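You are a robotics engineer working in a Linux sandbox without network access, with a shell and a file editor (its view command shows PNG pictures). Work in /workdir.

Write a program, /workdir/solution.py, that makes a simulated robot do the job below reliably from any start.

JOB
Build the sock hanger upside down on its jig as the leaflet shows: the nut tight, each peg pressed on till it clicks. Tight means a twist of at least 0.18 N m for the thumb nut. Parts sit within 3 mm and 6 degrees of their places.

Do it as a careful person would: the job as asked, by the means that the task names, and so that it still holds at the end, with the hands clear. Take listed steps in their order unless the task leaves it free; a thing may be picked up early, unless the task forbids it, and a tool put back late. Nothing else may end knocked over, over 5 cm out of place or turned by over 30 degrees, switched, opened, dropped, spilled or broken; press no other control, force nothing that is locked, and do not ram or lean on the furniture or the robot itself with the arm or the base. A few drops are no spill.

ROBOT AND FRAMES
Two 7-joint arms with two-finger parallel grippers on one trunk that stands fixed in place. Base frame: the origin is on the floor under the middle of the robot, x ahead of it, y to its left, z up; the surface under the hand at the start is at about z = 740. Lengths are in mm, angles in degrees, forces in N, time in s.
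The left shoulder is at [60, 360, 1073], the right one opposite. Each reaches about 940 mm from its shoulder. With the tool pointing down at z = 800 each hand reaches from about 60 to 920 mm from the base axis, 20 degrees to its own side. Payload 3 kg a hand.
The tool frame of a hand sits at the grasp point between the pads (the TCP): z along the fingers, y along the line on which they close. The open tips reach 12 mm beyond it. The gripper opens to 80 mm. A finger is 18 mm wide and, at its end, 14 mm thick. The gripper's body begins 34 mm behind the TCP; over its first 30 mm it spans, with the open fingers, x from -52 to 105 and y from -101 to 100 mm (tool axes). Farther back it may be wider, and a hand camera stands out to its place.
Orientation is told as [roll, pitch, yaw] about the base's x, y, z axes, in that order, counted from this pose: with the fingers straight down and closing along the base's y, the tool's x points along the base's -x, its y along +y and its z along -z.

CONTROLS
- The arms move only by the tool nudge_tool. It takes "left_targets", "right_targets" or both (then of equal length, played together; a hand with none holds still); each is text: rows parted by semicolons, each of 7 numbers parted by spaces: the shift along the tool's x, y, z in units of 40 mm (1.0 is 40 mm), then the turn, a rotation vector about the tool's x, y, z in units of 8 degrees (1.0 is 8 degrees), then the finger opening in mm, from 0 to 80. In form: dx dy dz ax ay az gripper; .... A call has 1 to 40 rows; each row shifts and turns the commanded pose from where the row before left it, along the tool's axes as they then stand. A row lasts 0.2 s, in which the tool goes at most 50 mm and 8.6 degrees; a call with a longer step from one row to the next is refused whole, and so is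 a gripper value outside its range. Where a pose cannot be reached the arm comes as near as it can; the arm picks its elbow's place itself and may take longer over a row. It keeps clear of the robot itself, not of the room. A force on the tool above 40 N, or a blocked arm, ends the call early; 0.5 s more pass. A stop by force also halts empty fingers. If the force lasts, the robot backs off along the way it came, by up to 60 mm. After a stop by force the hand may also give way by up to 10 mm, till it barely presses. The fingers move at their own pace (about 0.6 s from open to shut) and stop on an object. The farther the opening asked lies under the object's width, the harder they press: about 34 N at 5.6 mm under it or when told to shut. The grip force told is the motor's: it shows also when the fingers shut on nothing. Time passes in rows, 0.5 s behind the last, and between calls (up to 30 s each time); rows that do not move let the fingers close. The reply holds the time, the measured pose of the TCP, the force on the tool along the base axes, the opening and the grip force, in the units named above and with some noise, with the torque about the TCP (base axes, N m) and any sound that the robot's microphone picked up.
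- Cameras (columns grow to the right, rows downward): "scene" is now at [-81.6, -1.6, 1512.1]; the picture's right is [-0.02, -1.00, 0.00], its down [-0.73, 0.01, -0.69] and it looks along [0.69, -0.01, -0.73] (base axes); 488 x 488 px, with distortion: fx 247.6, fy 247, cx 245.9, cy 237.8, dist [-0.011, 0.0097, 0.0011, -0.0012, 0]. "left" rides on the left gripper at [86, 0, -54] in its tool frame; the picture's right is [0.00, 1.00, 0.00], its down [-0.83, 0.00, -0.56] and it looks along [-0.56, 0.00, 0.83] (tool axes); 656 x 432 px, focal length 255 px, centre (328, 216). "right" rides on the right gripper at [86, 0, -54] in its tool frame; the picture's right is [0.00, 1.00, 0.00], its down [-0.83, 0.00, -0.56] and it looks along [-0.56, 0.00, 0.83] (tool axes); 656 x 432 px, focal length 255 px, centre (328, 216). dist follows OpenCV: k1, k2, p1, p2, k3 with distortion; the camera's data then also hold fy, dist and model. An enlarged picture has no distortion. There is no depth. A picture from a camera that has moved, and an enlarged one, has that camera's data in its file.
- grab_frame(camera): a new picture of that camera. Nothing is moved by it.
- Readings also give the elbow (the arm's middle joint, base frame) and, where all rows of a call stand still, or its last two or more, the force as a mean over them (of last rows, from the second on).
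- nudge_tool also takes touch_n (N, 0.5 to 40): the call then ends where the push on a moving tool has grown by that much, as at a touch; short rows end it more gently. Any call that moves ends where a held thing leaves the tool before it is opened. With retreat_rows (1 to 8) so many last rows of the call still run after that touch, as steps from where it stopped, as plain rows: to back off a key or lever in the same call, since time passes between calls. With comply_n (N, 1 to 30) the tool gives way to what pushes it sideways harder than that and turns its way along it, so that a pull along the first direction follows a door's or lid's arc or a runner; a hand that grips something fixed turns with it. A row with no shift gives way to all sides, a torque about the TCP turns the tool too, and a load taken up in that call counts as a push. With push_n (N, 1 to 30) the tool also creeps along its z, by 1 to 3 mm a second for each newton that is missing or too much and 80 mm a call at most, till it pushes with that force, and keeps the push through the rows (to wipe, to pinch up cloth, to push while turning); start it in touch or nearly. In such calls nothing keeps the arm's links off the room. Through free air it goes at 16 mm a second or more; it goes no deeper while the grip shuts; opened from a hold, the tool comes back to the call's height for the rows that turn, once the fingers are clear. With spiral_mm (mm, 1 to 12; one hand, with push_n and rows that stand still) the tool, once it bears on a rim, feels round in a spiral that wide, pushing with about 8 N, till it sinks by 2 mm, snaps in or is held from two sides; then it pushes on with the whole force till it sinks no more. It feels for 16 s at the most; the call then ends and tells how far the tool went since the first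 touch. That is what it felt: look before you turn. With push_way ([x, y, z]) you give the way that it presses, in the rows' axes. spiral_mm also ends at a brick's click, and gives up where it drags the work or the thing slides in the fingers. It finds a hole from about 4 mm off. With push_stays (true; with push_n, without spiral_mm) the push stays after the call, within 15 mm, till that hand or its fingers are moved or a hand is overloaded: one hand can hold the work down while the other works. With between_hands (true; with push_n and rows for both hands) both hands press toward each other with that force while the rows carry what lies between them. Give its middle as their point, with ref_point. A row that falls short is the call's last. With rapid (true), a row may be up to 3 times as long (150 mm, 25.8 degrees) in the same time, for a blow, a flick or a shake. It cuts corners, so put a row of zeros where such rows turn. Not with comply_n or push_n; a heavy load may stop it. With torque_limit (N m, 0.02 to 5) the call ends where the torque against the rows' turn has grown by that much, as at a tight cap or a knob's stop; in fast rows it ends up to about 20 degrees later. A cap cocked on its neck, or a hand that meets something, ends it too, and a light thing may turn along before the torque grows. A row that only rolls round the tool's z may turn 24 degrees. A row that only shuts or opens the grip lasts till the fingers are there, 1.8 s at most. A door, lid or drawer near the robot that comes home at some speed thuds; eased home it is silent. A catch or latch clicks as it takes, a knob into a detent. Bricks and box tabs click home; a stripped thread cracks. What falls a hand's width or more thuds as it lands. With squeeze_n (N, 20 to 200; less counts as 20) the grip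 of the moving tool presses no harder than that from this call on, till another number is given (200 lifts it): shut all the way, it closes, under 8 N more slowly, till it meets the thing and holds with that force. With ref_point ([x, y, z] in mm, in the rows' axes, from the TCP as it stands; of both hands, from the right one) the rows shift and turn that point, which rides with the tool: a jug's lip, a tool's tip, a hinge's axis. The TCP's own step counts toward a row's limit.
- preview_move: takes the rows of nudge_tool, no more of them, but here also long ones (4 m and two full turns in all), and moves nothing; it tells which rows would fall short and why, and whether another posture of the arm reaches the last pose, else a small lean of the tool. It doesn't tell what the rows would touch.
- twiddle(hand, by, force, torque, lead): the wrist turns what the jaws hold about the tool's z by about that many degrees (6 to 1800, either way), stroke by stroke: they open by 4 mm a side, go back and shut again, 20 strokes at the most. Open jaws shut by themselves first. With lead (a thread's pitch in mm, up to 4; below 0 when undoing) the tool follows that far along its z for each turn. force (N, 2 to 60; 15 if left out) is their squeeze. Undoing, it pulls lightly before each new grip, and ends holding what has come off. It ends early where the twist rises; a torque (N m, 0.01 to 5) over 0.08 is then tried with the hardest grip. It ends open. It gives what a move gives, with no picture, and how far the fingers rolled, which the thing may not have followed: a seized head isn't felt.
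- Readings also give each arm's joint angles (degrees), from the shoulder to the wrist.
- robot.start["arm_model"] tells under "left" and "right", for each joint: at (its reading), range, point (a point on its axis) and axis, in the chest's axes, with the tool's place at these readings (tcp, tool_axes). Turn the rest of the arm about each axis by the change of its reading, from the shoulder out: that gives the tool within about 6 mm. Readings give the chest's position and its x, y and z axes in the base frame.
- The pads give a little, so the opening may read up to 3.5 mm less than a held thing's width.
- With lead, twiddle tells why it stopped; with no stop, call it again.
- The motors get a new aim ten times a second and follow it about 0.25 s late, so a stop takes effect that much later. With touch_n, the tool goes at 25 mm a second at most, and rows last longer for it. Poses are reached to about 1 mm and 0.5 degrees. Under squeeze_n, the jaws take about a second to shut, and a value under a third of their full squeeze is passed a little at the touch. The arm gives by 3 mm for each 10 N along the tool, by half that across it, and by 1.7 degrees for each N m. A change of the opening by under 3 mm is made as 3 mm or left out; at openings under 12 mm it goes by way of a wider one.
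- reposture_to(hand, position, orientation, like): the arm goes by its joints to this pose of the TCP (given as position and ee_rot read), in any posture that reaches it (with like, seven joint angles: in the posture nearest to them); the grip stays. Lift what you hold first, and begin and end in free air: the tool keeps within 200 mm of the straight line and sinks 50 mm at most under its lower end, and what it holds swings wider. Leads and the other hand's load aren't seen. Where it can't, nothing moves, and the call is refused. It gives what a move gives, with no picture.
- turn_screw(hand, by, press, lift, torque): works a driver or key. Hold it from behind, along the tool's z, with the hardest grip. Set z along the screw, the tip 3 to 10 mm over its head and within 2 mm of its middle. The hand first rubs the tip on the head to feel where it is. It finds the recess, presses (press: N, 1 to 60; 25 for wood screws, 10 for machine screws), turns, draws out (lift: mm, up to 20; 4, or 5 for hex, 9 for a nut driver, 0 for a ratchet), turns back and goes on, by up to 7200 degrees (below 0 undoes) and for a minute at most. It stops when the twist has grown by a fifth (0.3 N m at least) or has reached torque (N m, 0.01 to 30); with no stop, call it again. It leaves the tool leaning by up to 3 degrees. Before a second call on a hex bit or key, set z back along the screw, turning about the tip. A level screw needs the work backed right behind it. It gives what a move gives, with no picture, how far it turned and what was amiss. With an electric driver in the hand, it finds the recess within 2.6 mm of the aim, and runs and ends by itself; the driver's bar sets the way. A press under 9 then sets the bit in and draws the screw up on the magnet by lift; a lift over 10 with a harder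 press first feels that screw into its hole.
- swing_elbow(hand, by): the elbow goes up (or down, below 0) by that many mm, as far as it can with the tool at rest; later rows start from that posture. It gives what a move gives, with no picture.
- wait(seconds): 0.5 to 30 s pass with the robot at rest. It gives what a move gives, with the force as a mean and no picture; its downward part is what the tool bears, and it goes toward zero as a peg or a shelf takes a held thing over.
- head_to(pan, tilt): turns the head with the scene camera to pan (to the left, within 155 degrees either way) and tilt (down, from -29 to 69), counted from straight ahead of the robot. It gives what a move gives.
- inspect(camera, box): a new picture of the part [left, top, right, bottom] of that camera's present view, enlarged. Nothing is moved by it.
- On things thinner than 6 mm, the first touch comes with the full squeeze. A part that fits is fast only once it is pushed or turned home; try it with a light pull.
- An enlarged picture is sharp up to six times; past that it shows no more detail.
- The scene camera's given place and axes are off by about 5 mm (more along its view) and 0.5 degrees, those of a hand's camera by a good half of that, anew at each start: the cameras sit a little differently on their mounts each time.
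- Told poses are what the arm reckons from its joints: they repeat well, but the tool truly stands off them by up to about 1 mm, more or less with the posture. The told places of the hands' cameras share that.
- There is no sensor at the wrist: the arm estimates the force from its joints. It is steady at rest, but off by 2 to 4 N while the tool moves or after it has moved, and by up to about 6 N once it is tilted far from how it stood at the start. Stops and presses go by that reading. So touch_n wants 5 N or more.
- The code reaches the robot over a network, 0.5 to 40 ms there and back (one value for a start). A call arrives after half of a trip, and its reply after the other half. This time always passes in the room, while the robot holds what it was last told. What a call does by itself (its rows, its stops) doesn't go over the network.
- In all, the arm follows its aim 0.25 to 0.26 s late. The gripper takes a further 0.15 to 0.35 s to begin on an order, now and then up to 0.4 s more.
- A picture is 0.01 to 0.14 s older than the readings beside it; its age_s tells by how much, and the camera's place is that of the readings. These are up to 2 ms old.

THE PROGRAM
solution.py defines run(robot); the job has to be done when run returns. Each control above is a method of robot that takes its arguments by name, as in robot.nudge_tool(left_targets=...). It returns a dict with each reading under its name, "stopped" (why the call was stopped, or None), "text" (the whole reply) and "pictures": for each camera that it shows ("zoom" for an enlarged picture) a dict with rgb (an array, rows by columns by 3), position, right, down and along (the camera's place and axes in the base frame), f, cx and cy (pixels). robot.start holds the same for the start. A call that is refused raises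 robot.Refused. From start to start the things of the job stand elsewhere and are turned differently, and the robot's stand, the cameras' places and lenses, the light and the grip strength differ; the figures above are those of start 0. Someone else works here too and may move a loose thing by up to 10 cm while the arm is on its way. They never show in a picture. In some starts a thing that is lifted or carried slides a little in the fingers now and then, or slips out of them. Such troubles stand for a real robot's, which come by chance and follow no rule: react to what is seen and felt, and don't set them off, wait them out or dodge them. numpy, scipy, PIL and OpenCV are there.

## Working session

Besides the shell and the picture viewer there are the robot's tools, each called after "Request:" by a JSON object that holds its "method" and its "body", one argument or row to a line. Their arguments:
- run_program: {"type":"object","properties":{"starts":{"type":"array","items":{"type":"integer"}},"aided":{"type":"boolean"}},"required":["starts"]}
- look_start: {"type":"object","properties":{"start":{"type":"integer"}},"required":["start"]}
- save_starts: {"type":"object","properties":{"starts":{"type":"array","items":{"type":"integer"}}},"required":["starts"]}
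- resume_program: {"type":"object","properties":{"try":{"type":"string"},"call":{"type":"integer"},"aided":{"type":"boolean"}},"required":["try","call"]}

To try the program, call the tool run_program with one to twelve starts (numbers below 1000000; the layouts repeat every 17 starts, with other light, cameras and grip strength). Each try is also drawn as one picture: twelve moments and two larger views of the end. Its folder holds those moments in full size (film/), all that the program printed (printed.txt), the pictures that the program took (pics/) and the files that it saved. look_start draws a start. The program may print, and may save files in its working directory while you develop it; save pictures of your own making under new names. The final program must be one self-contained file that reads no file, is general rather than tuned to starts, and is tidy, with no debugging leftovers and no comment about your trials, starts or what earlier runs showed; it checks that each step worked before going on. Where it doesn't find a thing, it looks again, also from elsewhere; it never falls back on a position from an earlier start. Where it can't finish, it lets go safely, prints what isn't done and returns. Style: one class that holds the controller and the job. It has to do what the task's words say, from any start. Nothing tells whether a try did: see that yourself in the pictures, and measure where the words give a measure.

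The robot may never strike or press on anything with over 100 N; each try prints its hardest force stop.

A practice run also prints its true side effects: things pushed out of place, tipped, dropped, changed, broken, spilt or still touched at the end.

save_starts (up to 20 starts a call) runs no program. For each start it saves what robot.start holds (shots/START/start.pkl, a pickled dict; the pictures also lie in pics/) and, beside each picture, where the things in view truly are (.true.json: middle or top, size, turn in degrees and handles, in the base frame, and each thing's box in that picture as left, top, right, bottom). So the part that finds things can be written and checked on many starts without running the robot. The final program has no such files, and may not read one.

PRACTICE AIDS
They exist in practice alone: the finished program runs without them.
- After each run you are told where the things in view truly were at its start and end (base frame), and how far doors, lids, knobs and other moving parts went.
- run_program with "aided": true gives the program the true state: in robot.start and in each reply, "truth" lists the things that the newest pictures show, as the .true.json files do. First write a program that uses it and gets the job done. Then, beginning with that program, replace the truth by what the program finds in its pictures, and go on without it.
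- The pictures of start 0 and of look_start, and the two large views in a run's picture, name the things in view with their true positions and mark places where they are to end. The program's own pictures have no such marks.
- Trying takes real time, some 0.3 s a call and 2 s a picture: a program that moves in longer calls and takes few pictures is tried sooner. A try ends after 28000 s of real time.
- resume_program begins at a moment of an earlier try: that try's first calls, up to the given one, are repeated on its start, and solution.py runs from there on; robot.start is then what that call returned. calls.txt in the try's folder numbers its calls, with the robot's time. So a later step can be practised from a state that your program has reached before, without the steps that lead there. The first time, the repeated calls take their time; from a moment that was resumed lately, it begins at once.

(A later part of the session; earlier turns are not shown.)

Request:
{"method": "run_program", "body": {
  "starts": [0],
  "aided": true
}}

```text
start 0: the program ran to its end; ended at 66 s after 56 calls; force stops 0; side effects: none; picture: runs/007_start0/film.png
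truly, at the start (base frame, mm): hanger arm middle [607.0, 252.0, 749.0], turned -80.0 degrees; hanger arm middle [699.0, 127.0, 749.0], turned -76.0 degrees; hanger arm middle [746.0, 263.0, 749.0], turned -90.0 degrees; hanger arm middle [803.0, 126.0, 749.0], turned -82.0 degrees; clamp disc middle [881.0, 286.0, 746.0], turned -101.0 degrees; yellow hanger peg middle [765.0, -262.0, 779.0], turned -117.0 degrees; blue hanger peg middle [777.0, -335.0, 779.0], turned -117.0 degrees; yellow hanger peg middle [724.0, -342.0, 779.0], turned -117.0 degrees; blue hanger peg middle [805.0, -282.0, 779.0], turned -117.0 degrees; yellow hanger peg middle [750.0, -389.0, 779.0], turned -117.0 degrees; blue hanger peg middle [752.0, -288.0, 779.0], turned -117.0 degrees; yellow hanger peg middle [791.0, -308.0, 779.0], turned -117.0 degrees; blue hanger peg middle [711.0, -369.0, 779.0], turned -117.0 degrees; thumb nut middle [895.0, 129.0, 746.0], turned -77.0 degrees; red hanger peg middle [738.0, -315.0, 779.0], turned -117.0 degrees; hanger hub middle [775.0, -20.0, 806.0], turned -90.0 degrees
truly, at the end (base frame, mm): hanger arm middle [607.0, 252.0, 749.0], turned -80.0 degrees; hanger arm middle [699.0, 127.0, 749.0], turned -76.0 degrees; hanger arm middle [746.0, 263.0, 749.0], turned -90.0 degrees; hanger arm middle [803.0, 126.0, 749.0], turned -82.0 degrees; clamp disc middle [881.0, 286.0, 746.0], turned -101.0 degrees; yellow hanger peg middle [765.0, -262.0, 779.0], turned -117.0 degrees; blue hanger peg middle [777.0, -335.0, 779.0], turned -117.0 degrees; yellow hanger peg middle [724.0, -342.0, 779.0], turned -117.0 degrees; blue hanger peg middle [805.0, -282.0, 779.0], turned -117.0 degrees; yellow hanger peg middle [750.0, -389.0, 779.0], turned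 -117.0 degrees; blue hanger peg middle [752.0, -288.0, 779.0], turned -117.0 degrees; yellow hanger peg middle [791.0, -308.0, 779.0], turned -117.0 degrees; blue hanger peg middle [711.0, -369.0, 779.0], turned -117.0 degrees; thumb nut middle [895.0, 129.0, 746.0], turned -77.0 degrees; red hanger peg middle [738.0, -315.0, 779.0], turned -117.0 degrees; peg board middle [758.0, -325.0, 749.0], turned -117.0 degrees
 [ 0.3 -1.   0. ] None q [23, 58, 6, 38, -5, 84, -154] F [-0.9, 0.1, 0.9] w 79.8 0.1 {}
go r t 25.6 [774.5, -18.6, 909.7] [-0.5  1.4 -0.3] None q [26, 60, 0, 49, 0, 71, -154] F [-0.9, -0.2, 1.8] w 79.8 0.1 {}
go r t 26.9 [774.5, -20.4, 1000.9] [-0.5 -0.4  0.9] None q [25, 58, 1, 39, -1, 83, -154] F [-0.7, 0.6, 2.0] w 79.8 0.0 {}
jump [34, 39, -10, 82, -13, 33, -143] 0.0 r t 28.9 [790.2, -19.5, 1000.3] [0.2 0.5 0.3] None q [34, 39, -11, 82, -12, 34, -143] F [0.5, -0.5, 1.7] w 79.8 0.0 {}
go r t 30.4 [790.1, -21.0, 909.7] [ 0.1 -1.  -0.3] None q [34, 46, -11, 83, -15, 25, -140] F [1.2, 0.5, 2.2] w 79.8 0.0 {}
go r t 31.6 [790.3, -19.6, 1000.2] [0.3 0.4 0.2] None q [35, 39, -11, 82, -13, 33, -143] F [-1.7, 0.3, 2.5] w 79.8 0.2 {}
jump [14, 47, 13, 65, 22, 59, 102] 0.0 r t 38.1 [774.8, -0.2, 1000.1] [-0.2 -0.2  0.1] None q [14, 47, 12, 64, 22, 60, 102] F [-0.6, -0.4, 1.9] w 79.8 0.1 {}
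go r t 39.7 [775.2, 0.8, 909.6] [ 0.2  0.8 -0.4] None q [14, 53, 12, 67, 23, 52, 98] F [1.0, 0.7, 3.0] w 79.8 0.0 {}
go r t 40.9 [775.1, -1.1, 999.3] [ 0.1 -1.1 -0.7] None q [14, 47, 11, 65, 23, 60, 102] F [-0.8, 0.5, 1.9] w 79.8 0.1 {}
jump [26, 51, -3, 50, -1, 89, -21] 0.0 r t 44.5 [739.8, -60.2, 1000.0] [-0.2 -0.2  0. ] None q [25, 51, 0, 50, -4, 89, -20] F [-0.7, 0.3, 1.5] w 79.8 0.0 {}
go r t 46.1 [740.0, -59.9, 910.3] [0.  0.1 0.3] None q [26, 54, -3, 58, -2, 78, -20] F [0.0, -0.7, 1.5] w 79.8 0.1 {}
go r t 47.1 [739.9, -60.3, 999.2] [-0.1 -0.3 -0.8] None q [26, 51, -2, 50, -2, 88, -20] F [-0.9, 1.1, -0.1] w 79.8 0.1 {}
jump [30, 63, -14, 45, -8, 37, -147] 0.0 r t 50.8 [896.2, -19.8, 999.5] [ 0.2  0.2 -0.5] None q [29, 63, -12, 44, -10, 38, -146] F [-0.6, 0.4, 2.0] w 79.8 0.0 {}
go r t 52.0 [896.9, -20.3, 886.2] [ 0.9 -0.3  1.2] None q [28, 74, -13, 41, -13, 30, -142] F [-1.7, 0.3, 2.8] w 79.8 0.1 {}
go r t 53.2 [895.4, -20.2, 998.8] [-0.6 -0.2 -1.2] None q [30, 63, -14, 46, -9, 36, -147] F [-0.3, -1.0, 3.2] w 79.8 0.0 {}
jump [21, 61, 14, 43, 21, 62, 109] 0.0 r t 59.9 [774.9, 101.2, 1000.2] [-0.1  0.2  0.2] None q [23, 60, 11, 43, 25, 62, 108] F [-0.9, -0.6, 0.3] w 79.8 0.1 {}
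go r t 61.1 [774.8, 100.3, 886.4] [-0.2 -0.7  1.4] None q [23, 68, 11, 46, 26, 54, 102] F [-0.9, -0.3, 2.6] w 79.8 0.0 {}
go r t 62.4 [775.5, 100.8, 998.3] [ 0.5 -0.2 -1.7] None q [23, 61, 11, 43, 25, 63, 108] F [0.0, -1.3, 1.0] w 79.8 0.1 {}
jump [4, -17, -9, 140, -3, 57, -3] 0.0 r t 65.9 [499.6, -400.3, 1050.3] [-0.4 -0.3  0.3] None q [2, -17, -7, 140, -2, 57, -4] F [-0.3, 1.5, 2.0] w 79.8 0.0 {}
```

```bash
cd /workdir; ls runs/007_start0; python3 - <<'E'
import pickle
from PIL import Image
L=pickle.load(open('runs/007_start0/log.pkl','rb'))
z=[z['rgb'] for l in L[2:] for z in l['zoom']]
W=Image.new('RGB',(656*3,432*3))
for i,a in enumerate(z[:9]): W.paste(Image.fromarray(a).rotate(180),((i%3)*656,(i//3)*432))
W.save('/tmp/m.png')
E
```

```text
calls.txt
film
film.png
log.pkl
pics
printed.txt
solution.py
```

View /tmp/m.png

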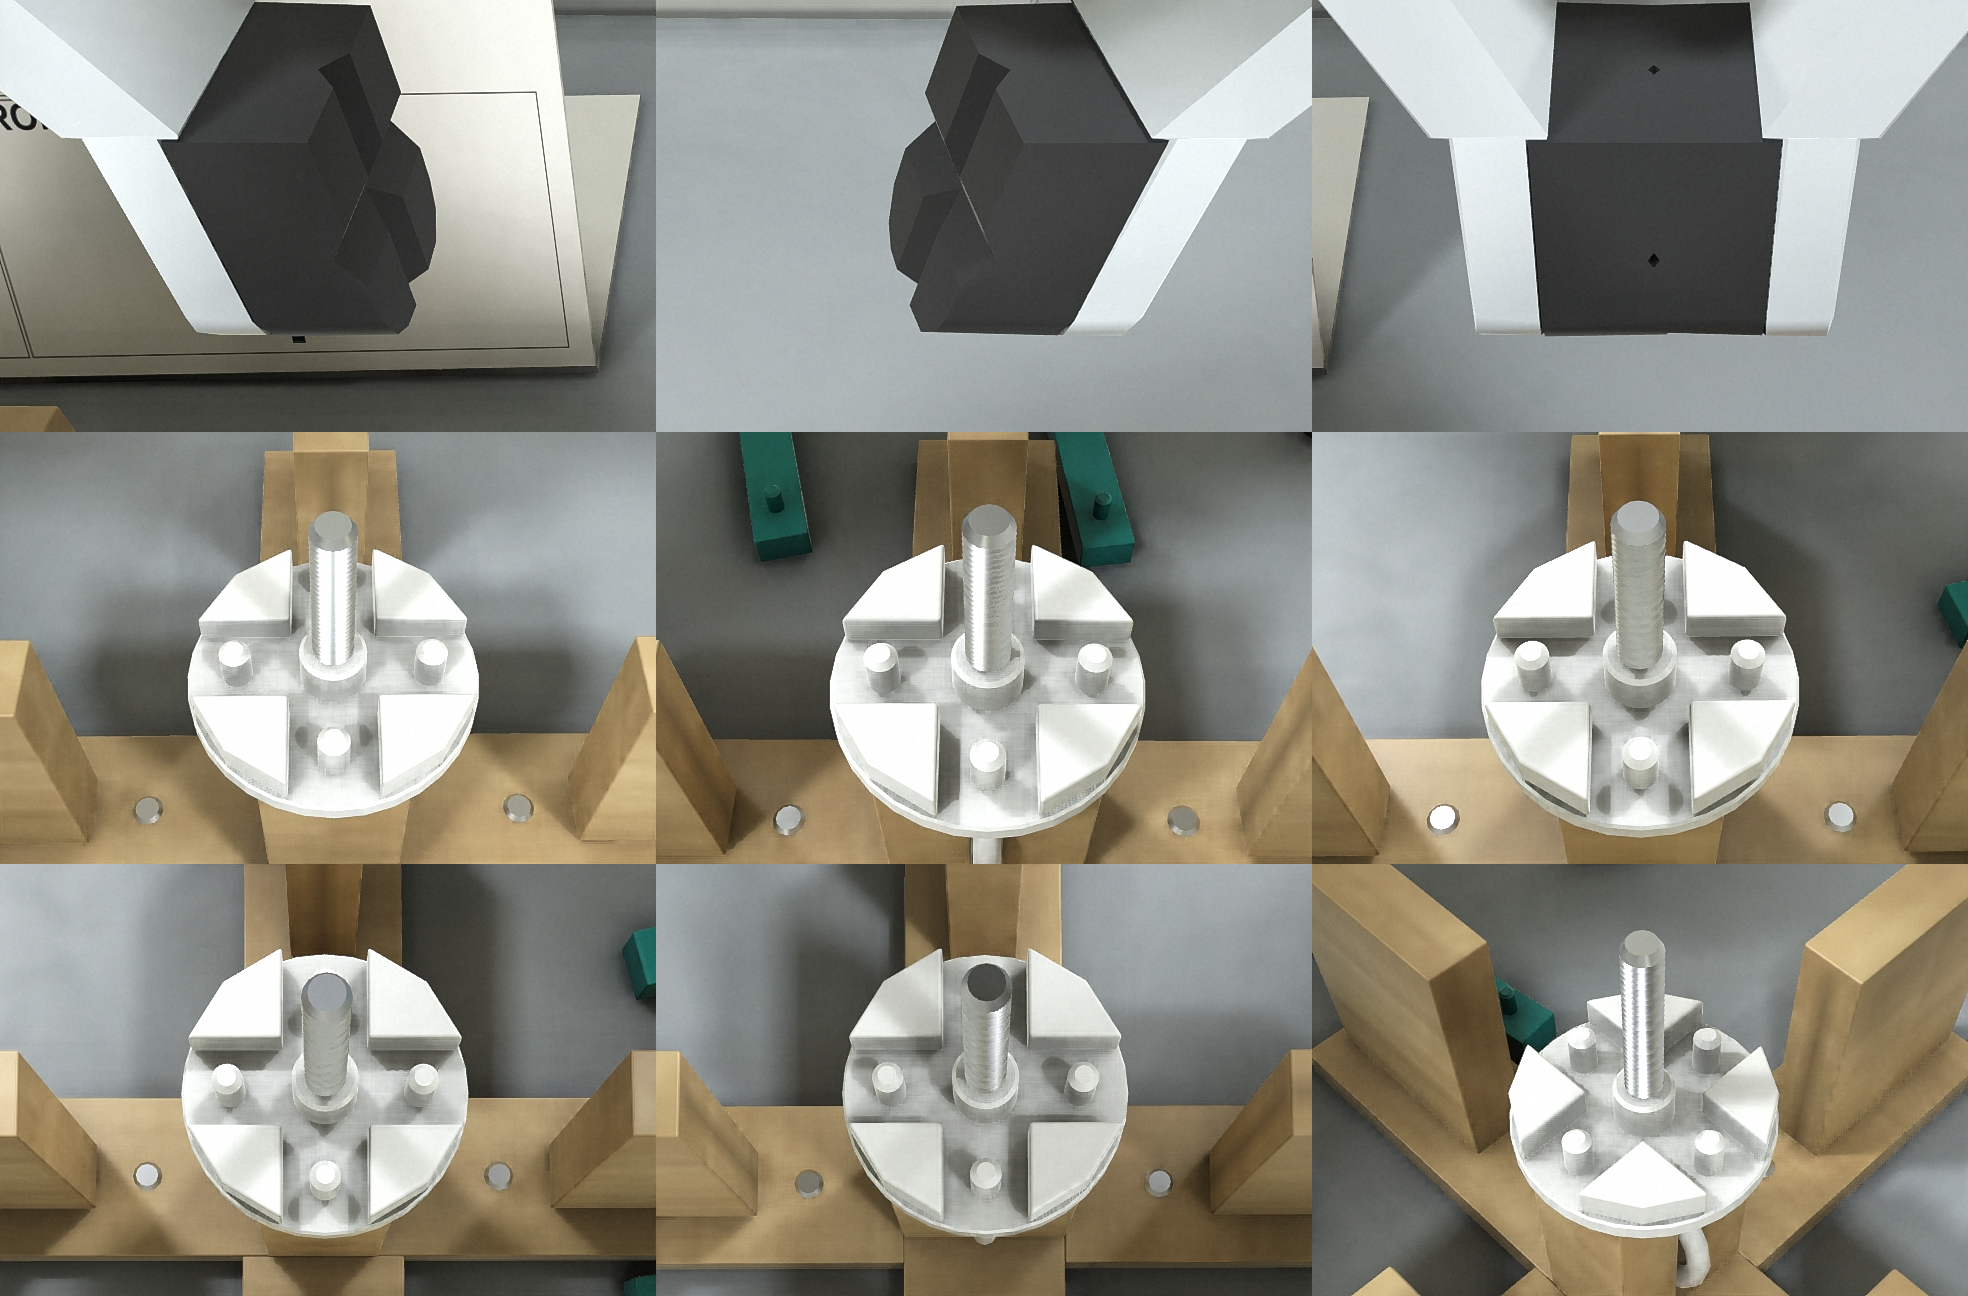

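```bash
cd /workdir; cat > dev/vis.py <<'E'
import numpy as np, cv2
from scipy.spatial import ConvexHull
from scipy.ndimage import gaussian_filter1d
from scipy.spatial.transform import Rotation as Rot
from scipy.optimize import least_squares
def T(p=(0,0,0),R=None):
    M=np.eye(4); M[:3,3]=p
    if R is not None: M[:3,:3]=R
    return M
def rot(axis,deg): return Rot.from_euler(axis,deg,degrees=True).as_matrix()
def ap(M,P): return np.asarray(P,float)@M[:3,:3].T+M[:3,3]
inv=np.linalg.inv
def delta(v): return T(v[:3],cv2.Rodrigues(np.radians(np.array(v[3:6],float)))[0])
def block(x0,x1,y0,y1,z0,z1): return np.array([[x,y,z] for x in(x0,x1) for y in(y0,y1) for z in(z0,z1)],float)
def ring(r,z,x=0,y=0,n=24):
    a=np.arange(n)*2*np.pi/n
    return np.c_[x+r*np.cos(a),y+r*np.sin(a),np.full(n,float(z))]
def lathe(prof,x=0,y=0,n=24): return np.vstack([ring(r,z,x,y,n) for r,z in prof])
def model(solids=(),holes=(),lines=(),pitch=1.2):
    E=[];planes=[]
    for pts in solids:
        h=ConvexHull(pts); eq=h.equations
        planes.append(np.unique(np.round(eq,5),axis=0))
        for i,(tri,nb) in enumerate(zip(h.simplices,h.neighbors)):
            for k,j in enumerate(nb):
                c=eq[i,:3]@eq[j,:3]
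                if j>i and c<0.99999:
                    a,b=pts[np.delete(tri,k)]
                    E.append((a,b,eq[i,:3],eq[j,:3],c<0.85))
    up=np.array([0,0,1.])
    for r in holes: E+=[(a,b,up,up,True) for a,b in zip(r,np.roll(r,1,0))]
    for a,b,n in lines: E.append((np.array(a,float),np.array(b,float),np.array(n,float),np.array(n,float),True))
    rows=[]
    for a,b,n1,n2,s in E:
        L=np.linalg.norm(b-a); n=max(1,int(round(L/pitch)))
        rows+=[np.r_[a+(b-a)*(i+.5)/n,(b-a)/L,n1,n2,s] for i in range(n)]
    return dict(e=np.array(rows),planes=planes)
def view(pic,corr=np.eye(4)):
    C=T(pic['position'],Rot.from_matrix(np.c_[pic['right'],pic['down'],pic['along']]).as_matrix())@corr
    return dict(rgb=pic['rgb'],img=cv2.GaussianBlur(pic['rgb'].astype(np.float32),(0,0),0.7),C=C,f=pic['f'],c=np.array([pic['cx'],pic['cy']])-0.5)
def proj(v,P):
    q=ap(inv(v['C']),P); return v['c']+v['f']*q[...,:2]/q[...,2:]
def ray(v,uv):
    uv=np.asarray(uv,float)
    return np.concatenate([(uv-v['c'])/v['f'],np.ones(uv.shape[:-1]+(1,))],-1)@v['C'][:3,:3].T
def onz(v,uv,z):
    d=ray(v,uv); o=v['C'][:3,3]; return o+d*(z-o[2])/d[...,2:]
def hidden(P,eye,planes):
    d=eye-P; L=np.linalg.norm(d,axis=1); out=np.zeros(len(P),bool)
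    for pl in planes:
        a=P@pl[:,:3].T+pl[:,3]+0.02; b=(d/L[:,None])@pl[:,:3].T
        t=-a/np.where(abs(b)<1e-9,1e-9,b)
        out|=np.where(b<0,t,-np.inf).max(1).clip(0.05)<np.minimum(np.where(b>=0,t,np.inf).min(1),L)
    return out
def visible(v,m,M,others=()):
    e=m['e']; eye=ap(inv(M),v['C'][:3,3]); d=eye-e[:,:3]
    f1=(d*e[:,6:9]).sum(1)>0; f2=(d*e[:,9:12]).sum(1)>0
    ok=np.where(e[:,12]>0,f1|f2,f1!=f2)
    uv=proj(v,ap(M,e[:,:3])); H,W=v['rgb'].shape[:2]
    ok&=(uv>4).all(1)&(uv<[W-5,H-5]).all(1)
    i=np.flatnonzero(ok); i=i[~hidden(e[i,:3],eye,m['planes'])]
    for m2,M2 in others: i=i[~hidden(ap(inv(M2)@M,e[i,:3]),ap(inv(M2),v['C'][:3,3]),m2['planes'])]
    return i
def match(v,P,D,reach):
    uv=proj(v,P); t=proj(v,P+0.1*D)-uv; t/=np.linalg.norm(t,axis=1)[:,None]+1e-9; n=t[:,::-1]*[1,-1]
    s=np.arange(-reach-2,reach+2.01,0.5)
    prof=0
    for k in(-1.5,0,1.5):
        g=(uv[:,None]+n[:,None]*s[None,:,None]+k*t[:,None]).astype(np.float32)
        prof=prof+cv2.remap(v['img'],g[...,0],g[...,1],cv2.INTER_LINEAR,borderMode=cv2.BORDER_REPLICATE)/3
    g=np.linalg.norm(gaussian_filter1d(prof,1.2,axis=1,order=1),axis=2)*2
    peak=(g[:,1:-1]>g[:,:-2])&(g[:,1:-1]>=g[:,2:])
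    sc=peak*np.sqrt(g[:,1:-1])*np.exp(-0.5*(s[1:-1]/(0.7*reach))**2)
    k=sc.argmax(1)+1; i=np.arange(len(P)); a,b,c=g[i,k-1],g[i,k],g[i,k+1]
    off=s[k]+0.25*(a-c)/np.minimum(a-2*b+c,-1e-6)
    w=np.clip((b-2)/8,0,1)*(sc.max(1)>0)
    return uv+n*np.clip(off,-reach-2,reach+2)[:,None],n,w
def draw(v,m,M,others=(),S=1):
    im=cv2.resize(v['rgb'],None,fx=S,fy=S,interpolation=cv2.INTER_CUBIC)
    for u in proj(v,ap(M,m['e'][visible(v,m,M,others),:3])):
        cv2.circle(im,tuple(np.round(((u+.5)*S-.5)*8).astype(int)),8,(255,0,255),-1,cv2.LINE_AA,3)
    return im
def sheet(ims,cols=3,f='/tmp/m.png',flip=True):
    from PIL import Image
    h=max(i.shape[0] for i in ims);w=max(i.shape[1] for i in ims)
    W=Image.new('RGB',(w*cols,h*((len(ims)+cols-1)//cols)))
    for k,a in enumerate(ims): W.paste(Image.fromarray(a[::-1,::-1] if flip else a),((k%cols)*w,(k//cols)*h))
    W.save(f)
E
cat > /tmp/a.py <<'E'
import sys; sys.path.insert(0,'/workdir/dev')
from vis import *
import pickle,glob
R0=np.diag([-1.,1.,-1.])
for f in sorted(glob.glob('shots/*/start.pkl'))[:8]:
    d=pickle.load(open(f,'rb'))
    for h in('left','right'):
        G=T(d[h+'_position'],Rot.from_euler('xyz',d[h+'_ee_rot'],degrees=True).as_matrix()@R0)
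        v=view(d['pictures'][h]); M=inv(G)@v['C']
        print(f,h,M[:3,3].round(2),np.degrees(np.arcsin(M[0,2])).round(2),M[:3,0].round(4),v['f'],v['c'],v['rgb'].shape,end=' | ')
    print()
L=pickle.load(open('runs/007_start0/log.pkl','rb'))
# hand-picked hub points in the turned sheet (x,y), views 0..5
o=[(0,432),(656,432),(1312,432),(0,864),(656,864),(1312,864)]
top=[(333,527),(989,521),(1638,517),(327,992),(986,982),(1641,944)]
V=[view(l['zoom'][0]) for l in L[4:10]]
def un(k,p): return np.array([655-(p[0]-o[k][0]),431-(p[1]-o[k][1])],float)
def f(x):
    return np.concatenate([proj(dict(v,C=v['C']@delta(x[3:])),x[:3])-un(k,top[k]) for k,v in enumerate(V)]+[x[3:6]/2,x[6:]/0.2])
r=least_squares(f,[775,-20,861,0,0,0,0,0,0]); print(r.x.round(2),r.fun.round(1))
V=[dict(v,C=v['C']@delta(r.x[3:])) for v in V]
for nm,k,p,z in [('pinL',1,(881,655),829),('pinR',1,(1095,655),829),('pinL',3,(228,1076),829),('pinR',3,(424,1076),829),('wedge',3,(281,1125),828),('wedge',3,(189,1124),828),('wedge',3,(218,1178),828),('rest',3,(20,1052),821),('rest',3,(8,1136),821),('rim',3,(183,1097),821),('rim',3,(468,1097),821)]:
    print(nm,(onz(V[k],un(k,p),z)-[*r.x[:2],0]).round(1))
E
python3 /tmp/a.py
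```

```text
shots/0/start.pkl left [ 86.29   1.35 -53.15] -34.24 [-2.e-03  1.e+00 -7.e-04] 254.8 [327.5 215.5] (432, 656, 3) | shots/0/start.pkl right [ 85.8   0.1 -54.5] -34.24 [-0.0021  1.      0.    ] 254.8 [327.5 215.5] (432, 656, 3) | 
shots/1/start.pkl left [ 85.    0.3 -52.9] -34.14 [ 0.e+00  1.e+00 -9.e-04] 254.8 [327.5 215.5] (432, 656, 3) | shots/1/start.pkl right [ 86.4  -0.1 -54.2] -34.13 [ 0.e+00  1.e+00 -8.e-04] 254.8 [327.5 215.5] (432, 656, 3) | 
shots/10/start.pkl left [ 86.8  -1.2 -53.2] -34.13 [ 8.e-04  1.e+00 -1.e-04] 254.8 [327.5 215.5] (432, 656, 3) | shots/10/start.pkl right [ 86.4   -0.1  -54.45] -34.13 [ 1.6e-03  1.0e+00 -7.0e-04] 254.8 [327.5 215.5] (432, 656, 3) | 
shots/1000/start.pkl left [ 85.89   1.3  -52.75] -34.2 [7.e-04 1.e+00 1.e-04] 254.8 [327.5 215.5] (432, 656, 3) | shots/1000/start.pkl right [ 8.62e+01  5.00e-02 -5.44e+01] -34.2 [2.e-04 1.e+00 2.e-04] 254.8 [327.5 215.5] (432, 656, 3) | 
shots/11/start.pkl left [ 87.39   0.54 -53.25] -34.22 [-4.0e-04  1.0e+00  1.7e-03] 254.8 [327.5 215.5] (432, 656, 3) | shots/11/start.pkl right [ 86.1  -0.1 -54.5] -34.17 [-5.0e-04  1.0e+00  1.2e-03] 254.8 [327.5 215.5] (432, 656, 3) | 
shots/12/start.pkl left [ 85.81   1.31 -53.15] -34.15 [-0.001   1.     -0.0025] 254.8 [327.5 215.5] (432, 656, 3) | shots/12/start.pkl right [ 86.6  -0.1 -54.6] -34.22 [-9.0e-04  1.0e+00 -1.6e-03] 254.8 [327.5 215.5] (432, 656, 3) | 
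shots/13/start.pkl left [ 86.9   -1.25 -52.9 ] -34.34 [ 6.0e-04  1.0e+00 -1.2e-03] 254.8 [327.5 215.5] (432, 656, 3) | shots/13/start.pkl right [ 86.1  -0.1 -54.5] -34.32 [-4.e-04  1.e+00 -2.e-04] 254.8 [327.5 215.5] (432, 656, 3) | 
shots/14/start.pkl left [ 86.19   0.85 -53.35] -34.2 [-1.2e-03  1.0e+00  1.0e-04] 254.8 [327.5 215.5] (432, 656, 3) | shots/14/start.pkl right [ 86.2  -0.1 -54.2] -34.18 [-1.e-04  1.e+00  4.e-04] 254.8 [327.5 215.5] (432, 656, 3) | 
[ 7.7515e+02 -2.0590e+01  8.6144e+02  7.9000e-01 -1.2800e+00  1.0800e+00
  6.0000e-02 -2.0000e-02  1.4000e-01] [-0.5  0.2  0.4 -0.   1.   0.1 -1.6 -0.3  0.3  0.2  0.4 -0.2  0.4 -0.6
  0.5  0.3 -0.1  0.7]
pinL [-18.3  -2.2 829. ]
pinR [ 18.3  -2.2 829. ]
pinL [  1.1 -18.6 829. ]
pinR [  1.2  18.2 829. ]
wedge [ 10.2  -8.7 828. ]
wedge [  9.9 -26.  828. ]
wedge [ 20.2 -20.5 828. ]
rest [ -6.9 -60.3 821. ]
rest [  9.9 -62.3 821. ]
rim [  2.3 -28.2 821. ]
rim [  2.5  27.7 821. ]
```

```bash
cd /workdir; cat > /tmp/a.py <<'E'
import sys; sys.path.insert(0,'/workdir/dev')
from vis import *
import pickle,glob
np.set_printoptions(suppress=True,linewidth=200)
L=pickle.load(open('runs/007_start0/log.pkl','rb'))
for l in L:
    for p in [l['pic']]+l['zoom'][:1]:
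        M=inv(l['tool'])@view(p)['C']
        print(l['name'],l['hand'],M[:3,3].round(2),np.degrees(np.arcsin(M[0,2])).round(2),M[:3,0].round(4),p['f'],p['cx'],p['cy'],end=' | ')
    print()
print(L[4]['truth'])
E
python3 /tmp/a.py
```

```text
open left [ 86.3    0.86 -52.8 ] -34.31 [-0.0017  1.      0.0007] 254.8 328.0 216.0 | open left [ 86.3    0.76 -52.8 ] -34.33 [-0.0017  1.      0.0006] 1285.7 -257.4 -321.4 | 
shut left [ 86.21   0.86 -52.85] -34.27 [-0.0018  1.      0.0004] 254.8 328.0 216.0 | shut left [ 86.21   0.86 -52.85] -34.27 [-0.0018  1.      0.0004] 1285.7 338.1 -321.4 | 
open right [ 86.1   -0.09 -54.25] -34.27 [-0.0011  1.     -0.0002] 254.8 328.0 216.0 | open right [ 86.2   -0.19 -54.05] -34.28 [-0.0012  1.     -0.0001] 1279.9 -259.7 -301.4 | 
shut right [ 86.2    0.01 -54.3 ] -34.27 [-0.0016  1.     -0.0002] 254.8 328.0 216.0 | shut right [ 86.2    0.01 -54.3 ] -34.27 [-0.0016  1.     -0.0003] 1279.9 323.0 -301.4 | 
hub right [ 86.08  -0.22 -54.45] -34.26 [-0.0011  1.      0.0007] 254.8 328.0 216.0 | hub right [ 86.09  -0.12 -54.45] -34.26 [-0.0011  1.      0.0007] 925.0 328.0 225.1 | 
hub right [ 86.52  -0.3  -54.35] -34.2 [-0.0003  1.      0.0008] 254.8 328.0 216.0 | hub right [ 86.52  -0.3  -54.35] -34.2 [-0.0003  1.      0.0008] 925.0 328.0 243.2 | 
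hub right [ 86.11  -0.11 -54.45] -34.15 [-0.0007  1.      0.0001] 254.8 328.0 216.0 | hub right [ 86.11  -0.11 -54.45] -34.15 [-0.0007  1.      0.0001] 928.6 320.7 245.2 | 
hub right [ 86.2    0.4  -54.08] -34.14 [-0.0018  1.     -0.0011] 254.8 328.0 216.0 | hub right [ 86.2    0.4  -54.08] -34.14 [-0.0018  1.     -0.0011] 925.0 335.3 -50.8 | 
hub right [ 86.23  -0.16 -54.47] -34.2 [-0.0014  1.     -0.0019] 254.8 328.0 216.0 | hub right [ 86.23  -0.16 -54.47] -34.2 [-0.0014  1.     -0.0019] 925.0 328.0 -76.2 | 
hub right [ 86.33  -0.21 -54.17] -34.27 [-0.0018  1.      0.0002] 254.8 328.0 216.0 | hub right [ 86.33  -0.21 -54.17] -34.31 [-0.0027  1.     -0.0004] 928.6 309.8 -61.0 | 
far right [ 86.48   0.2  -54.54] -34.12 [-0.0018  1.     -0.002 ] 254.8 328.0 216.0 | 
far right [ 86.31   0.1  -54.52] -34.2 [-0.0006  1.     -0.0018] 254.8 328.0 216.0 | 
[{'name': 'hanger arm', 'centre': [607.0, 252.0, 749.0], 'size': [122.0, 16.0, 18.0], 'yaw': -80.0, 'tilt': 0, 'foot_top_z': [740.0, 758.0]}, {'name': 'hanger arm', 'centre': [699.0, 127.0, 749.0], 'size': [122.0, 16.0, 18.0], 'yaw': -76.0, 'tilt': 0, 'foot_top_z': [740.0, 758.0]}, {'name': 'hanger arm', 'centre': [746.0, 263.0, 749.0], 'size': [122.0, 16.0, 18.0], 'yaw': -90.0, 'tilt': 0, 'foot_top_z': [740.0, 758.0]}, {'name': 'hanger arm', 'centre': [803.0, 126.0, 749.0], 'size': [122.0, 16.0, 18.0], 'yaw': -82.0, 'tilt': 0, 'foot_top_z': [740.0, 758.0]}, {'name': 'clamp disc', 'centre': [881.0, 286.0, 746.0], 'size': [53.0, 53.0, 12.0], 'yaw': -101.0, 'tilt': 0, 'foot_top_z': [740.0, 752.0]}, {'name': 'yellow hanger peg', 'centre': [765.0, -262.0, 779.0], 'size': [18.0, 13.0, 58.0], 'yaw': -117.0, 'tilt': 0, 'foot_top_z': [750.0, 808.0]}, {'name': 'blue hanger peg', 'centre': [777.0, -335.0, 779.0], 'size': [18.0, 13.0,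 58.0], 'yaw': -117.0, 'tilt': 0, 'foot_top_z': [750.0, 808.0]}, {'name': 'yellow hanger peg', 'centre': [724.0, -342.0, 779.0], 'size': [18.0, 13.0, 58.0], 'yaw': -117.0, 'tilt': 0, 'foot_top_z': [750.0, 808.0]}, {'name': 'blue hanger peg', 'centre': [805.0, -282.0, 779.0], 'size': [18.0, 13.0, 58.0], 'yaw': -117.0, 'tilt': 0, 'foot_top_z': [750.0, 808.0]}, {'name': 'yellow hanger peg', 'centre': [750.0, -389.0, 779.0], 'size': [18.0, 13.0, 58.0], 'yaw': -117.0, 'tilt': 0, 'foot_top_z': [750.0, 808.0]}, {'name': 'blue hanger peg', 'centre': [752.0, -288.0, 779.0], 'size': [18.0, 13.0, 58.0], 'yaw': -117.0, 'tilt': 0, 'foot_top_z': [750.0, 808.0]}, {'name': 'yellow hanger peg', 'centre': [791.0, -308.0, 779.0], 'size': [18.0, 13.0, 58.0], 'yaw': -117.0, 'tilt': 0, 'foot_top_z': [750.0, 808.0]}, {'name': 'blue hanger peg', 'centre': [711.0, -369.0, 779.0], 'size': [18.0, 13.0, 58.0], 'yaw': -117.0, 'tilt': 0, 'foot_top_z': [750.0, 808.0]}, {'name': 'thumb nut', 'centre': [895.0, 129.0, 746.0], 'size': [29.0, 29.0, 12.0], 'yaw': -77.0, 'tilt': 0, 'foot_top_z': [740.0, 752.0]}, {'name': 'red hanger peg', 'centre': [738.0, -315.0, 779.0], 'size': [18.0, 13.0, 58.0], 'yaw': -117.0, 'tilt': 0, 'foot_top_z': [750.0, 808.0]}, {'name': 'hanger hub', 'centre': [775.0, -20.0, 806.0], 'size': [58.0, 58.0, 110.0], 'yaw': -90.0, 'tilt': 0, 'foot_top_z': [751.0, 861.0]}]
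```

```bash
cd /workdir; cat >> dev/vis.py <<'E'
def shapefit(views,build,x0,prior,names,reaches=(12,8,5,3,2,2),mount=None,others=None,pv=0.4):
    """build(x)-> list of solids (point arrays) ; edges are carried by vertex index so that shape can vary"""
    x0=np.array(x0,float); n=len(x0); nv=len(views)
    x=np.r_[x0,np.zeros(6),np.zeros(3*nv)]; xp=x.copy()
    sig=np.r_[prior,mount if mount is not None else [2,2,2,.2,.2,.2],np.full(3*nv,pv)]
    def cam(x,k): return dict(views[k],C=T(x[n+6+3*k:n+9+3*k])@views[k]['C']@delta(x[n:n+6]))
    for reach in reaches:
        S,Hs=build(x[:n]); m=model(S,Hs); allp=np.vstack(list(S)+list(Hs))
        # each sample as a blend of two vertices
        e=m['e']; A=[];Bb=[];U=[]
        for r in e:
            d=allp-r[:3]; t=d@r[3:6]; on=np.linalg.norm(d-t[:,None]*r[3:6],axis=1)<1e-4
            a=np.argmax(np.where(on&(t<0),t,-1e9)); b=np.argmin(np.where(on&(t>0),t,1e9))
            A.append(a);Bb.append(b);U.append(-t[a]/(t[b]-t[a]))
        A=np.array(A);Bb=np.array(Bb);U=np.array(U)[:,None]
        ms=[]
        for k in range(nv):
            v=cam(x,k); i=visible(v,m,np.eye(4),others[k] if others else ()); ms.append((i,)+match(v,e[i,:3],e[i,3:6],reach))
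        def f(y):
            S,Hs=build(y[:n]); p=np.vstack(list(S)+list(Hs)); P=p[A]*(1-U)+p[Bb]*U
            r=np.concatenate([((proj(cam(y,k),P[i])-t)*nn).sum(1)*w for k,(i,t,nn,w) in enumerate(ms)])
            c=max(0.5,reach/5); r=np.sign(r)*c*np.sqrt(np.log1p((r/c)**2))
            return np.r_[r/2,(y-xp)/sig]
        r=least_squares(f,x,max_nfev=12,x_scale=sig.clip(0,1)); x=r.x
    print({k:round(float(v),2) for k,v in zip(names,x)}); print('mount',x[n:n+6].round(2),'views',x[n+6:].round(1),'med',np.median(abs(r.fun))*2)
    S,Hs=build(x[:n]); m=model(S,Hs)
    return x,[draw(cam(x,k),m,np.eye(4),others[k] if others else ()) for k in range(nv)]
E
cat > /tmp/a.py <<'E'
import sys; sys.path.insert(0,'/workdir/dev')
from vis import *
import pickle,glob
np.set_printoptions(suppress=True,linewidth=200)
L=pickle.load(open('runs/007_start0/log.pkl','rb'))
V=[view(l['zoom'][0],delta([.79,-1.28,1.08,.06,-.02,.14])) for l in L[4:10]]
names='x y yaw R z0 z1 wi wo wm wz pr pd pz pc cr cz br bz bc'.split()
x0=[775.15,-20.6,0,29,812,815.5,9,27,20.5,822,3,19,823,.8,6.5,824,4,861.4,1.1]
def build(x):
    p=dict(zip(names,x)); S=[lathe([(p['R'],p['z0']),(p['R'],p['z1'])],n=32),lathe([(p['cr'],p['z1']),(p['cr'],p['cz'])]),lathe([(p['br'],p['cz']),(p['br'],p['bz']-p['bc']),(p['br']-p['bc'],p['bz'])])]
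    for k in range(4):
        M=T(R=rot('z',90*k))
        poly=[(p['wi'],p['wi']),(p['wo'],p['wi']),(p['wm'],p['wm']),(p['wi'],p['wo'])]
        S.append(ap(M,[(a,b,z) for a,b in poly for z in(p['z1'],p['wz'])]))
        S.append(ap(M,lathe([(p['pr'],p['z1']),(p['pr'],p['pz']-p['pc']),(p['pr']-p['pc'],p['pz'])],p['pd'],0,16)))
    M=T([p['x'],p['y'],0],rot('z',p['yaw']))
    return [ap(M,s) for s in S],[]
x,ims=shapefit(V,build,x0,[3]*len(x0),names)
sheet(ims)
E
time python3 /tmp/a.py
```

```text
{'x': 775.22, 'y': -20.58, 'yaw': -0.16, 'R': 29.14, 'z0': 812.29, 'z1': 815.51, 'wi': 8.65, 'wo': 26.82, 'wm': 19.98, 'wz': 822.62, 'pr': 3.09, 'pd': 19.05, 'pz': 823.8, 'pc': -0.01, 'cr': 6.59, 'cz': 824.19, 'br': 4.01, 'bz': 861.08, 'bc': 1.02}
mount [ 0.32 -0.04 -0.51  0.16 -0.15 -0.03] views [-0.  -0.1 -0.   0.   0.1 -0.2  0.  -0.1  0.  -0.   0.3  0.2  0.2 -0.2  0.1 -0.2  0.  -0.1] med 0.24874452061835003
real	0m6.087s
user	0m10.041s
sys	0m0.104s
```

View /tmp/m.png

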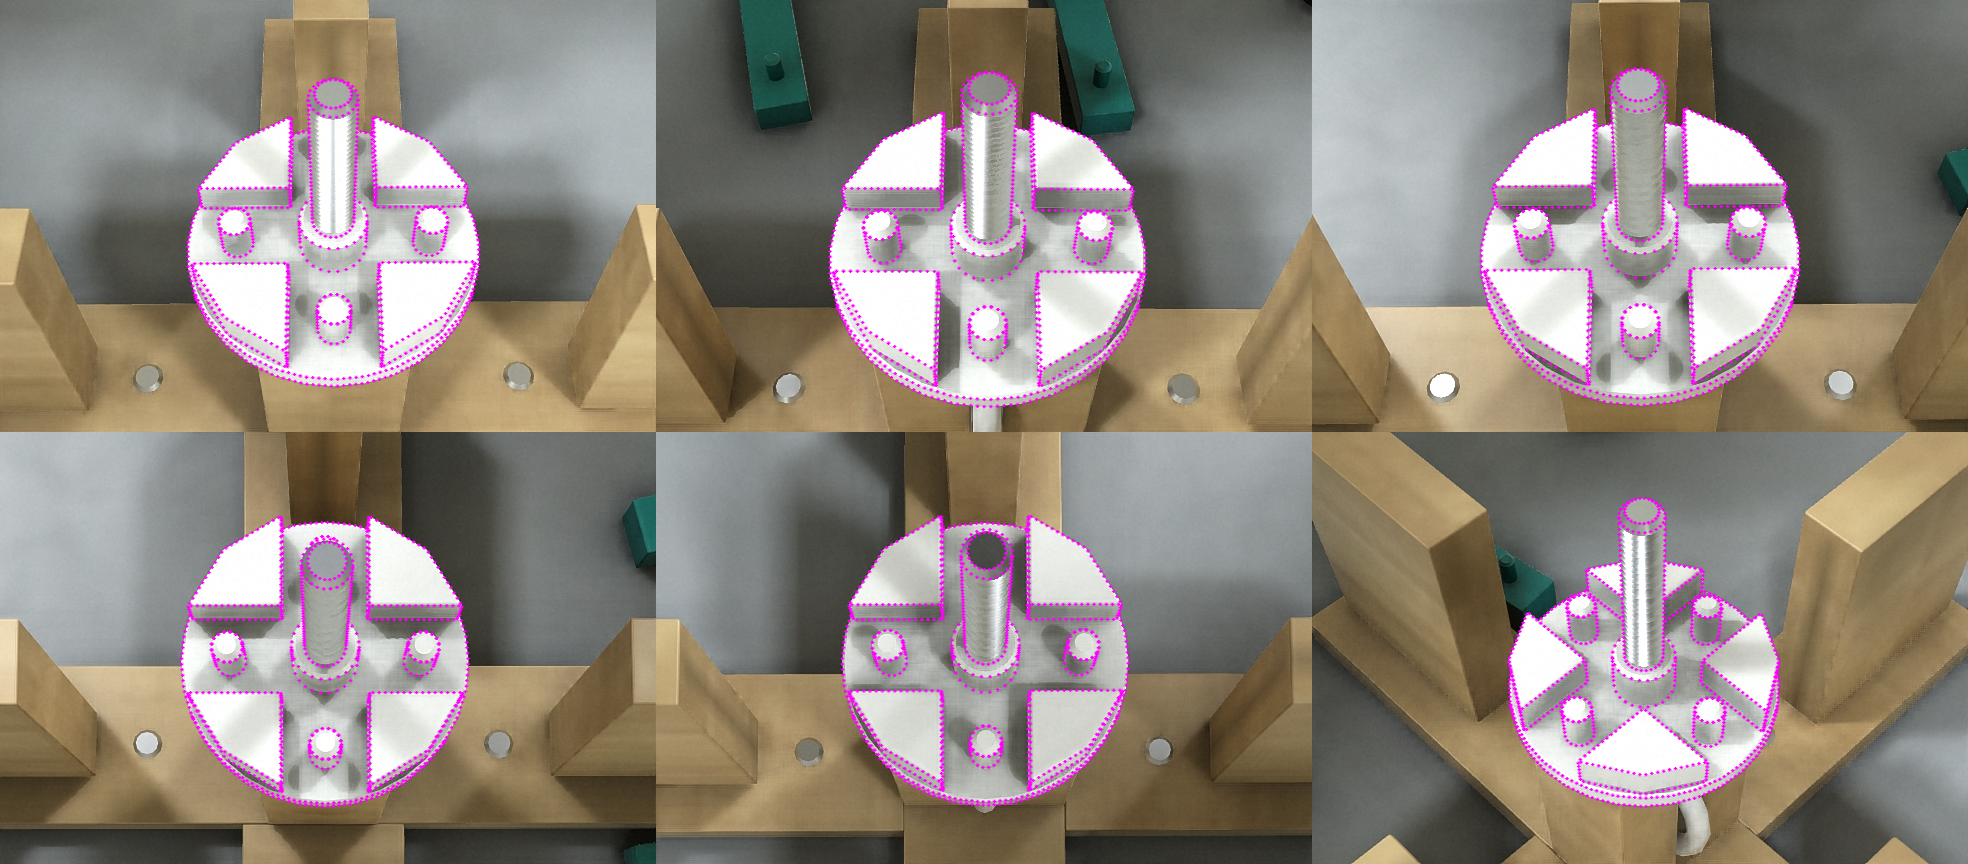

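```bash
cd /workdir; cat > /tmp/a.py <<'E'
import sys; sys.path.insert(0,'/workdir/dev')
from vis import *
import pickle,glob,json
from PIL import Image
np.set_printoptions(suppress=True,linewidth=200)
L=pickle.load(open('runs/007_start0/log.pkl','rb'))
corr=delta([.79,-1.28,1.08,.06,-.02,.14])@delta([0.32,-0.04,-0.51,0.16,-0.15,-0.03])
Ms=[inv(l['tool'])@view(l['pic'],corr)['C'] for l in L[4:10]]
MR=T(np.mean([m[:3,3] for m in Ms],0),Rot.from_matrix([m[:3,:3] for m in Ms]).mean().as_matrix()); print(MR.round(4))
V=[dict(view(z),C=MR) for l in L[2:4] for z in l['zoom']]
print(L[2]['width'],L[3]['width'])
def onx(v,uv,x):
    d=ray(v,uv);o=v['C'][:3,3];return o+d*(x-o[0])/d[0]
def un(k,p): return np.array([655-(p[0]-656*k),431-p[1]],float)
for X in (8.5,8.8,9):
  print(X)
  for nm,k,p in [('top L',2,(1527,142)),('top R',2,(1782,142)),('bot L',2,(1541,334)),('bot R',2,(1766,334)),('dia',2,(1654,260)),('wh L',2,(1449,138)),('wh R',2,(1860,138)),('o top',0,(160,141)),('o bot',0,(262,331)),('o top',1,(1169,141)),('o bot',1,(1066,331))]:
    print('  ',nm,onx(V[k],un(k,p),X).round(2))
for z in(-6,-6.3,-6.6): print('back',onz(V[2],un(2,(1654,3)),z).round(2),'dia',onz(V[2],un(2,(1654,69)),z).round(2),'front',onz(V[2],un(2,(1654,142)),z).round(2))
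def load(run,n):
    p=json.load(open(f'runs/{run}/pics/{n}.json')); p['rgb']=np.array(Image.open(f'runs/{run}/pics/{n}.png').convert('RGB')); return p
# jig
V=[view(l['pic'],corr) for l in L[4:10]]+[view(load('003_start0','014_right'),corr)]
names='r0 r1 rw rz b1 bw bz tx ty'.split()
x0=[66,128,7,815.5,134,20,748,16,16]
def build(x):
    p=dict(zip(names,x)); S=[]
    for k in range(4):
        M=T([775.2,-20.6,0],rot('z',90*k))
        S.append(ap(M,block(p['r0'],p['r1'],-p['rw'],p['rw'],p['bz'],p['rz'])))
        if k<2: S.append(ap(M,block(-p['b1'],p['b1'],-p['bw'],p['bw'],740,p['bz'])))
    S.append(ap(M,block(-p['tx'],p['tx'],-p['ty'],p['ty'],p['bz'],812)))
    return S,[]
hub=model([lathe([(29,812),(29,822)],775.2,-20.6)])
x,ims=shapefit(V,build,x0,[8]*len(x0),names,mount=[.1]*3+[.02]*3,others=[[(hub,np.eye(4))]]*7)
sheet(ims[:2]+ims[3:])
E
time python3 /tmp/a.py
```

```text
[[ -0.0044  -0.8292  -0.5589  87.0145]
 [  1.      -0.003   -0.0034   1.0126]
 [  0.0012  -0.5589   0.8292 -53.1156]
 [  0.       0.       0.       1.    ]]
80.0 0.0
8.5
   top L [ 8.5   8.26 -5.51]
   top R [ 8.5  -8.35 -5.49]
   bot L [8.5  8.36 9.78]
   bot R [ 8.5  -8.53  9.82]
   dia [ 8.5  -0.08  3.39]
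   wh L [ 8.5  13.3  -5.79]
   wh R [  8.5  -13.4   -5.75]
   o top [ 8.5  49.63 -5.64]
   o bot [ 8.5  49.36  9.41]
   o top [  8.5  -49.87  -5.49]
   o bot [  8.5  -49.73   9.65]
8.8
   top L [ 8.8   8.23 -5.69]
   top R [ 8.8  -8.32 -5.67]
   bot L [8.8  8.33 9.54]
   bot R [ 8.8  -8.5   9.58]
   dia [ 8.8  -0.07  3.17]
   wh L [ 8.8  13.25 -5.97]
   wh R [  8.8  -13.35  -5.93]
   o top [ 8.8  49.45 -5.82]
   o bot [ 8.8  49.18  9.17]
   o top [  8.8  -49.67  -5.67]
   o bot [  8.8  -49.54   9.41]
9
   top L [ 9.    8.21 -5.81]
   top R [ 9.   -8.29 -5.79]
   bot L [9.   8.31 9.38]
   bot R [ 9.   -8.47  9.42]
   dia [ 9.   -0.07  3.03]
   wh L [ 9.   13.22 -6.1 ]
   wh R [  9.   -13.31  -6.06]
   o top [ 9.   49.32 -5.94]
   o bot [ 9.   49.06  9.01]
   o top [  9.   -49.54  -5.79]
   o bot [  9.   -49.41   9.25]
back [-8.22 -0.15 -6.  ] dia [ 0.6  -0.07 -6.  ] front [ 9.33  0.   -6.  ]
back [-7.62 -0.14 -6.3 ] dia [ 1.15 -0.07 -6.3 ] front [ 9.82  0.01 -6.3 ]
back [-7.01 -0.13 -6.6 ] dia [ 1.7  -0.06 -6.6 ] front [10.32  0.01 -6.6 ]
{'r0': 63.59, 'r1': 128.77, 'rw': 9.08, 'rz': 811.5, 'b1': 133.0, 'bw': 22.41, 'bz': 742.86, 'tx': 15.16, 'ty': 22.51}
mount [-0.03 -0.48 -0.04  0.07  0.03 -0.11] views [-1.3 -0.  -0.5 -0.  -1.1 -0.8  1.2 -0.1 -0.7  0.4  0.3 -0.1  0.   0.4 -0.2 -1.5 -1.6 -0.6 -0.5 -0.2 -0.2] med 0.193483264920073
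real	0m9.365s
user	0m16.456s
sys	0m0.144s
```

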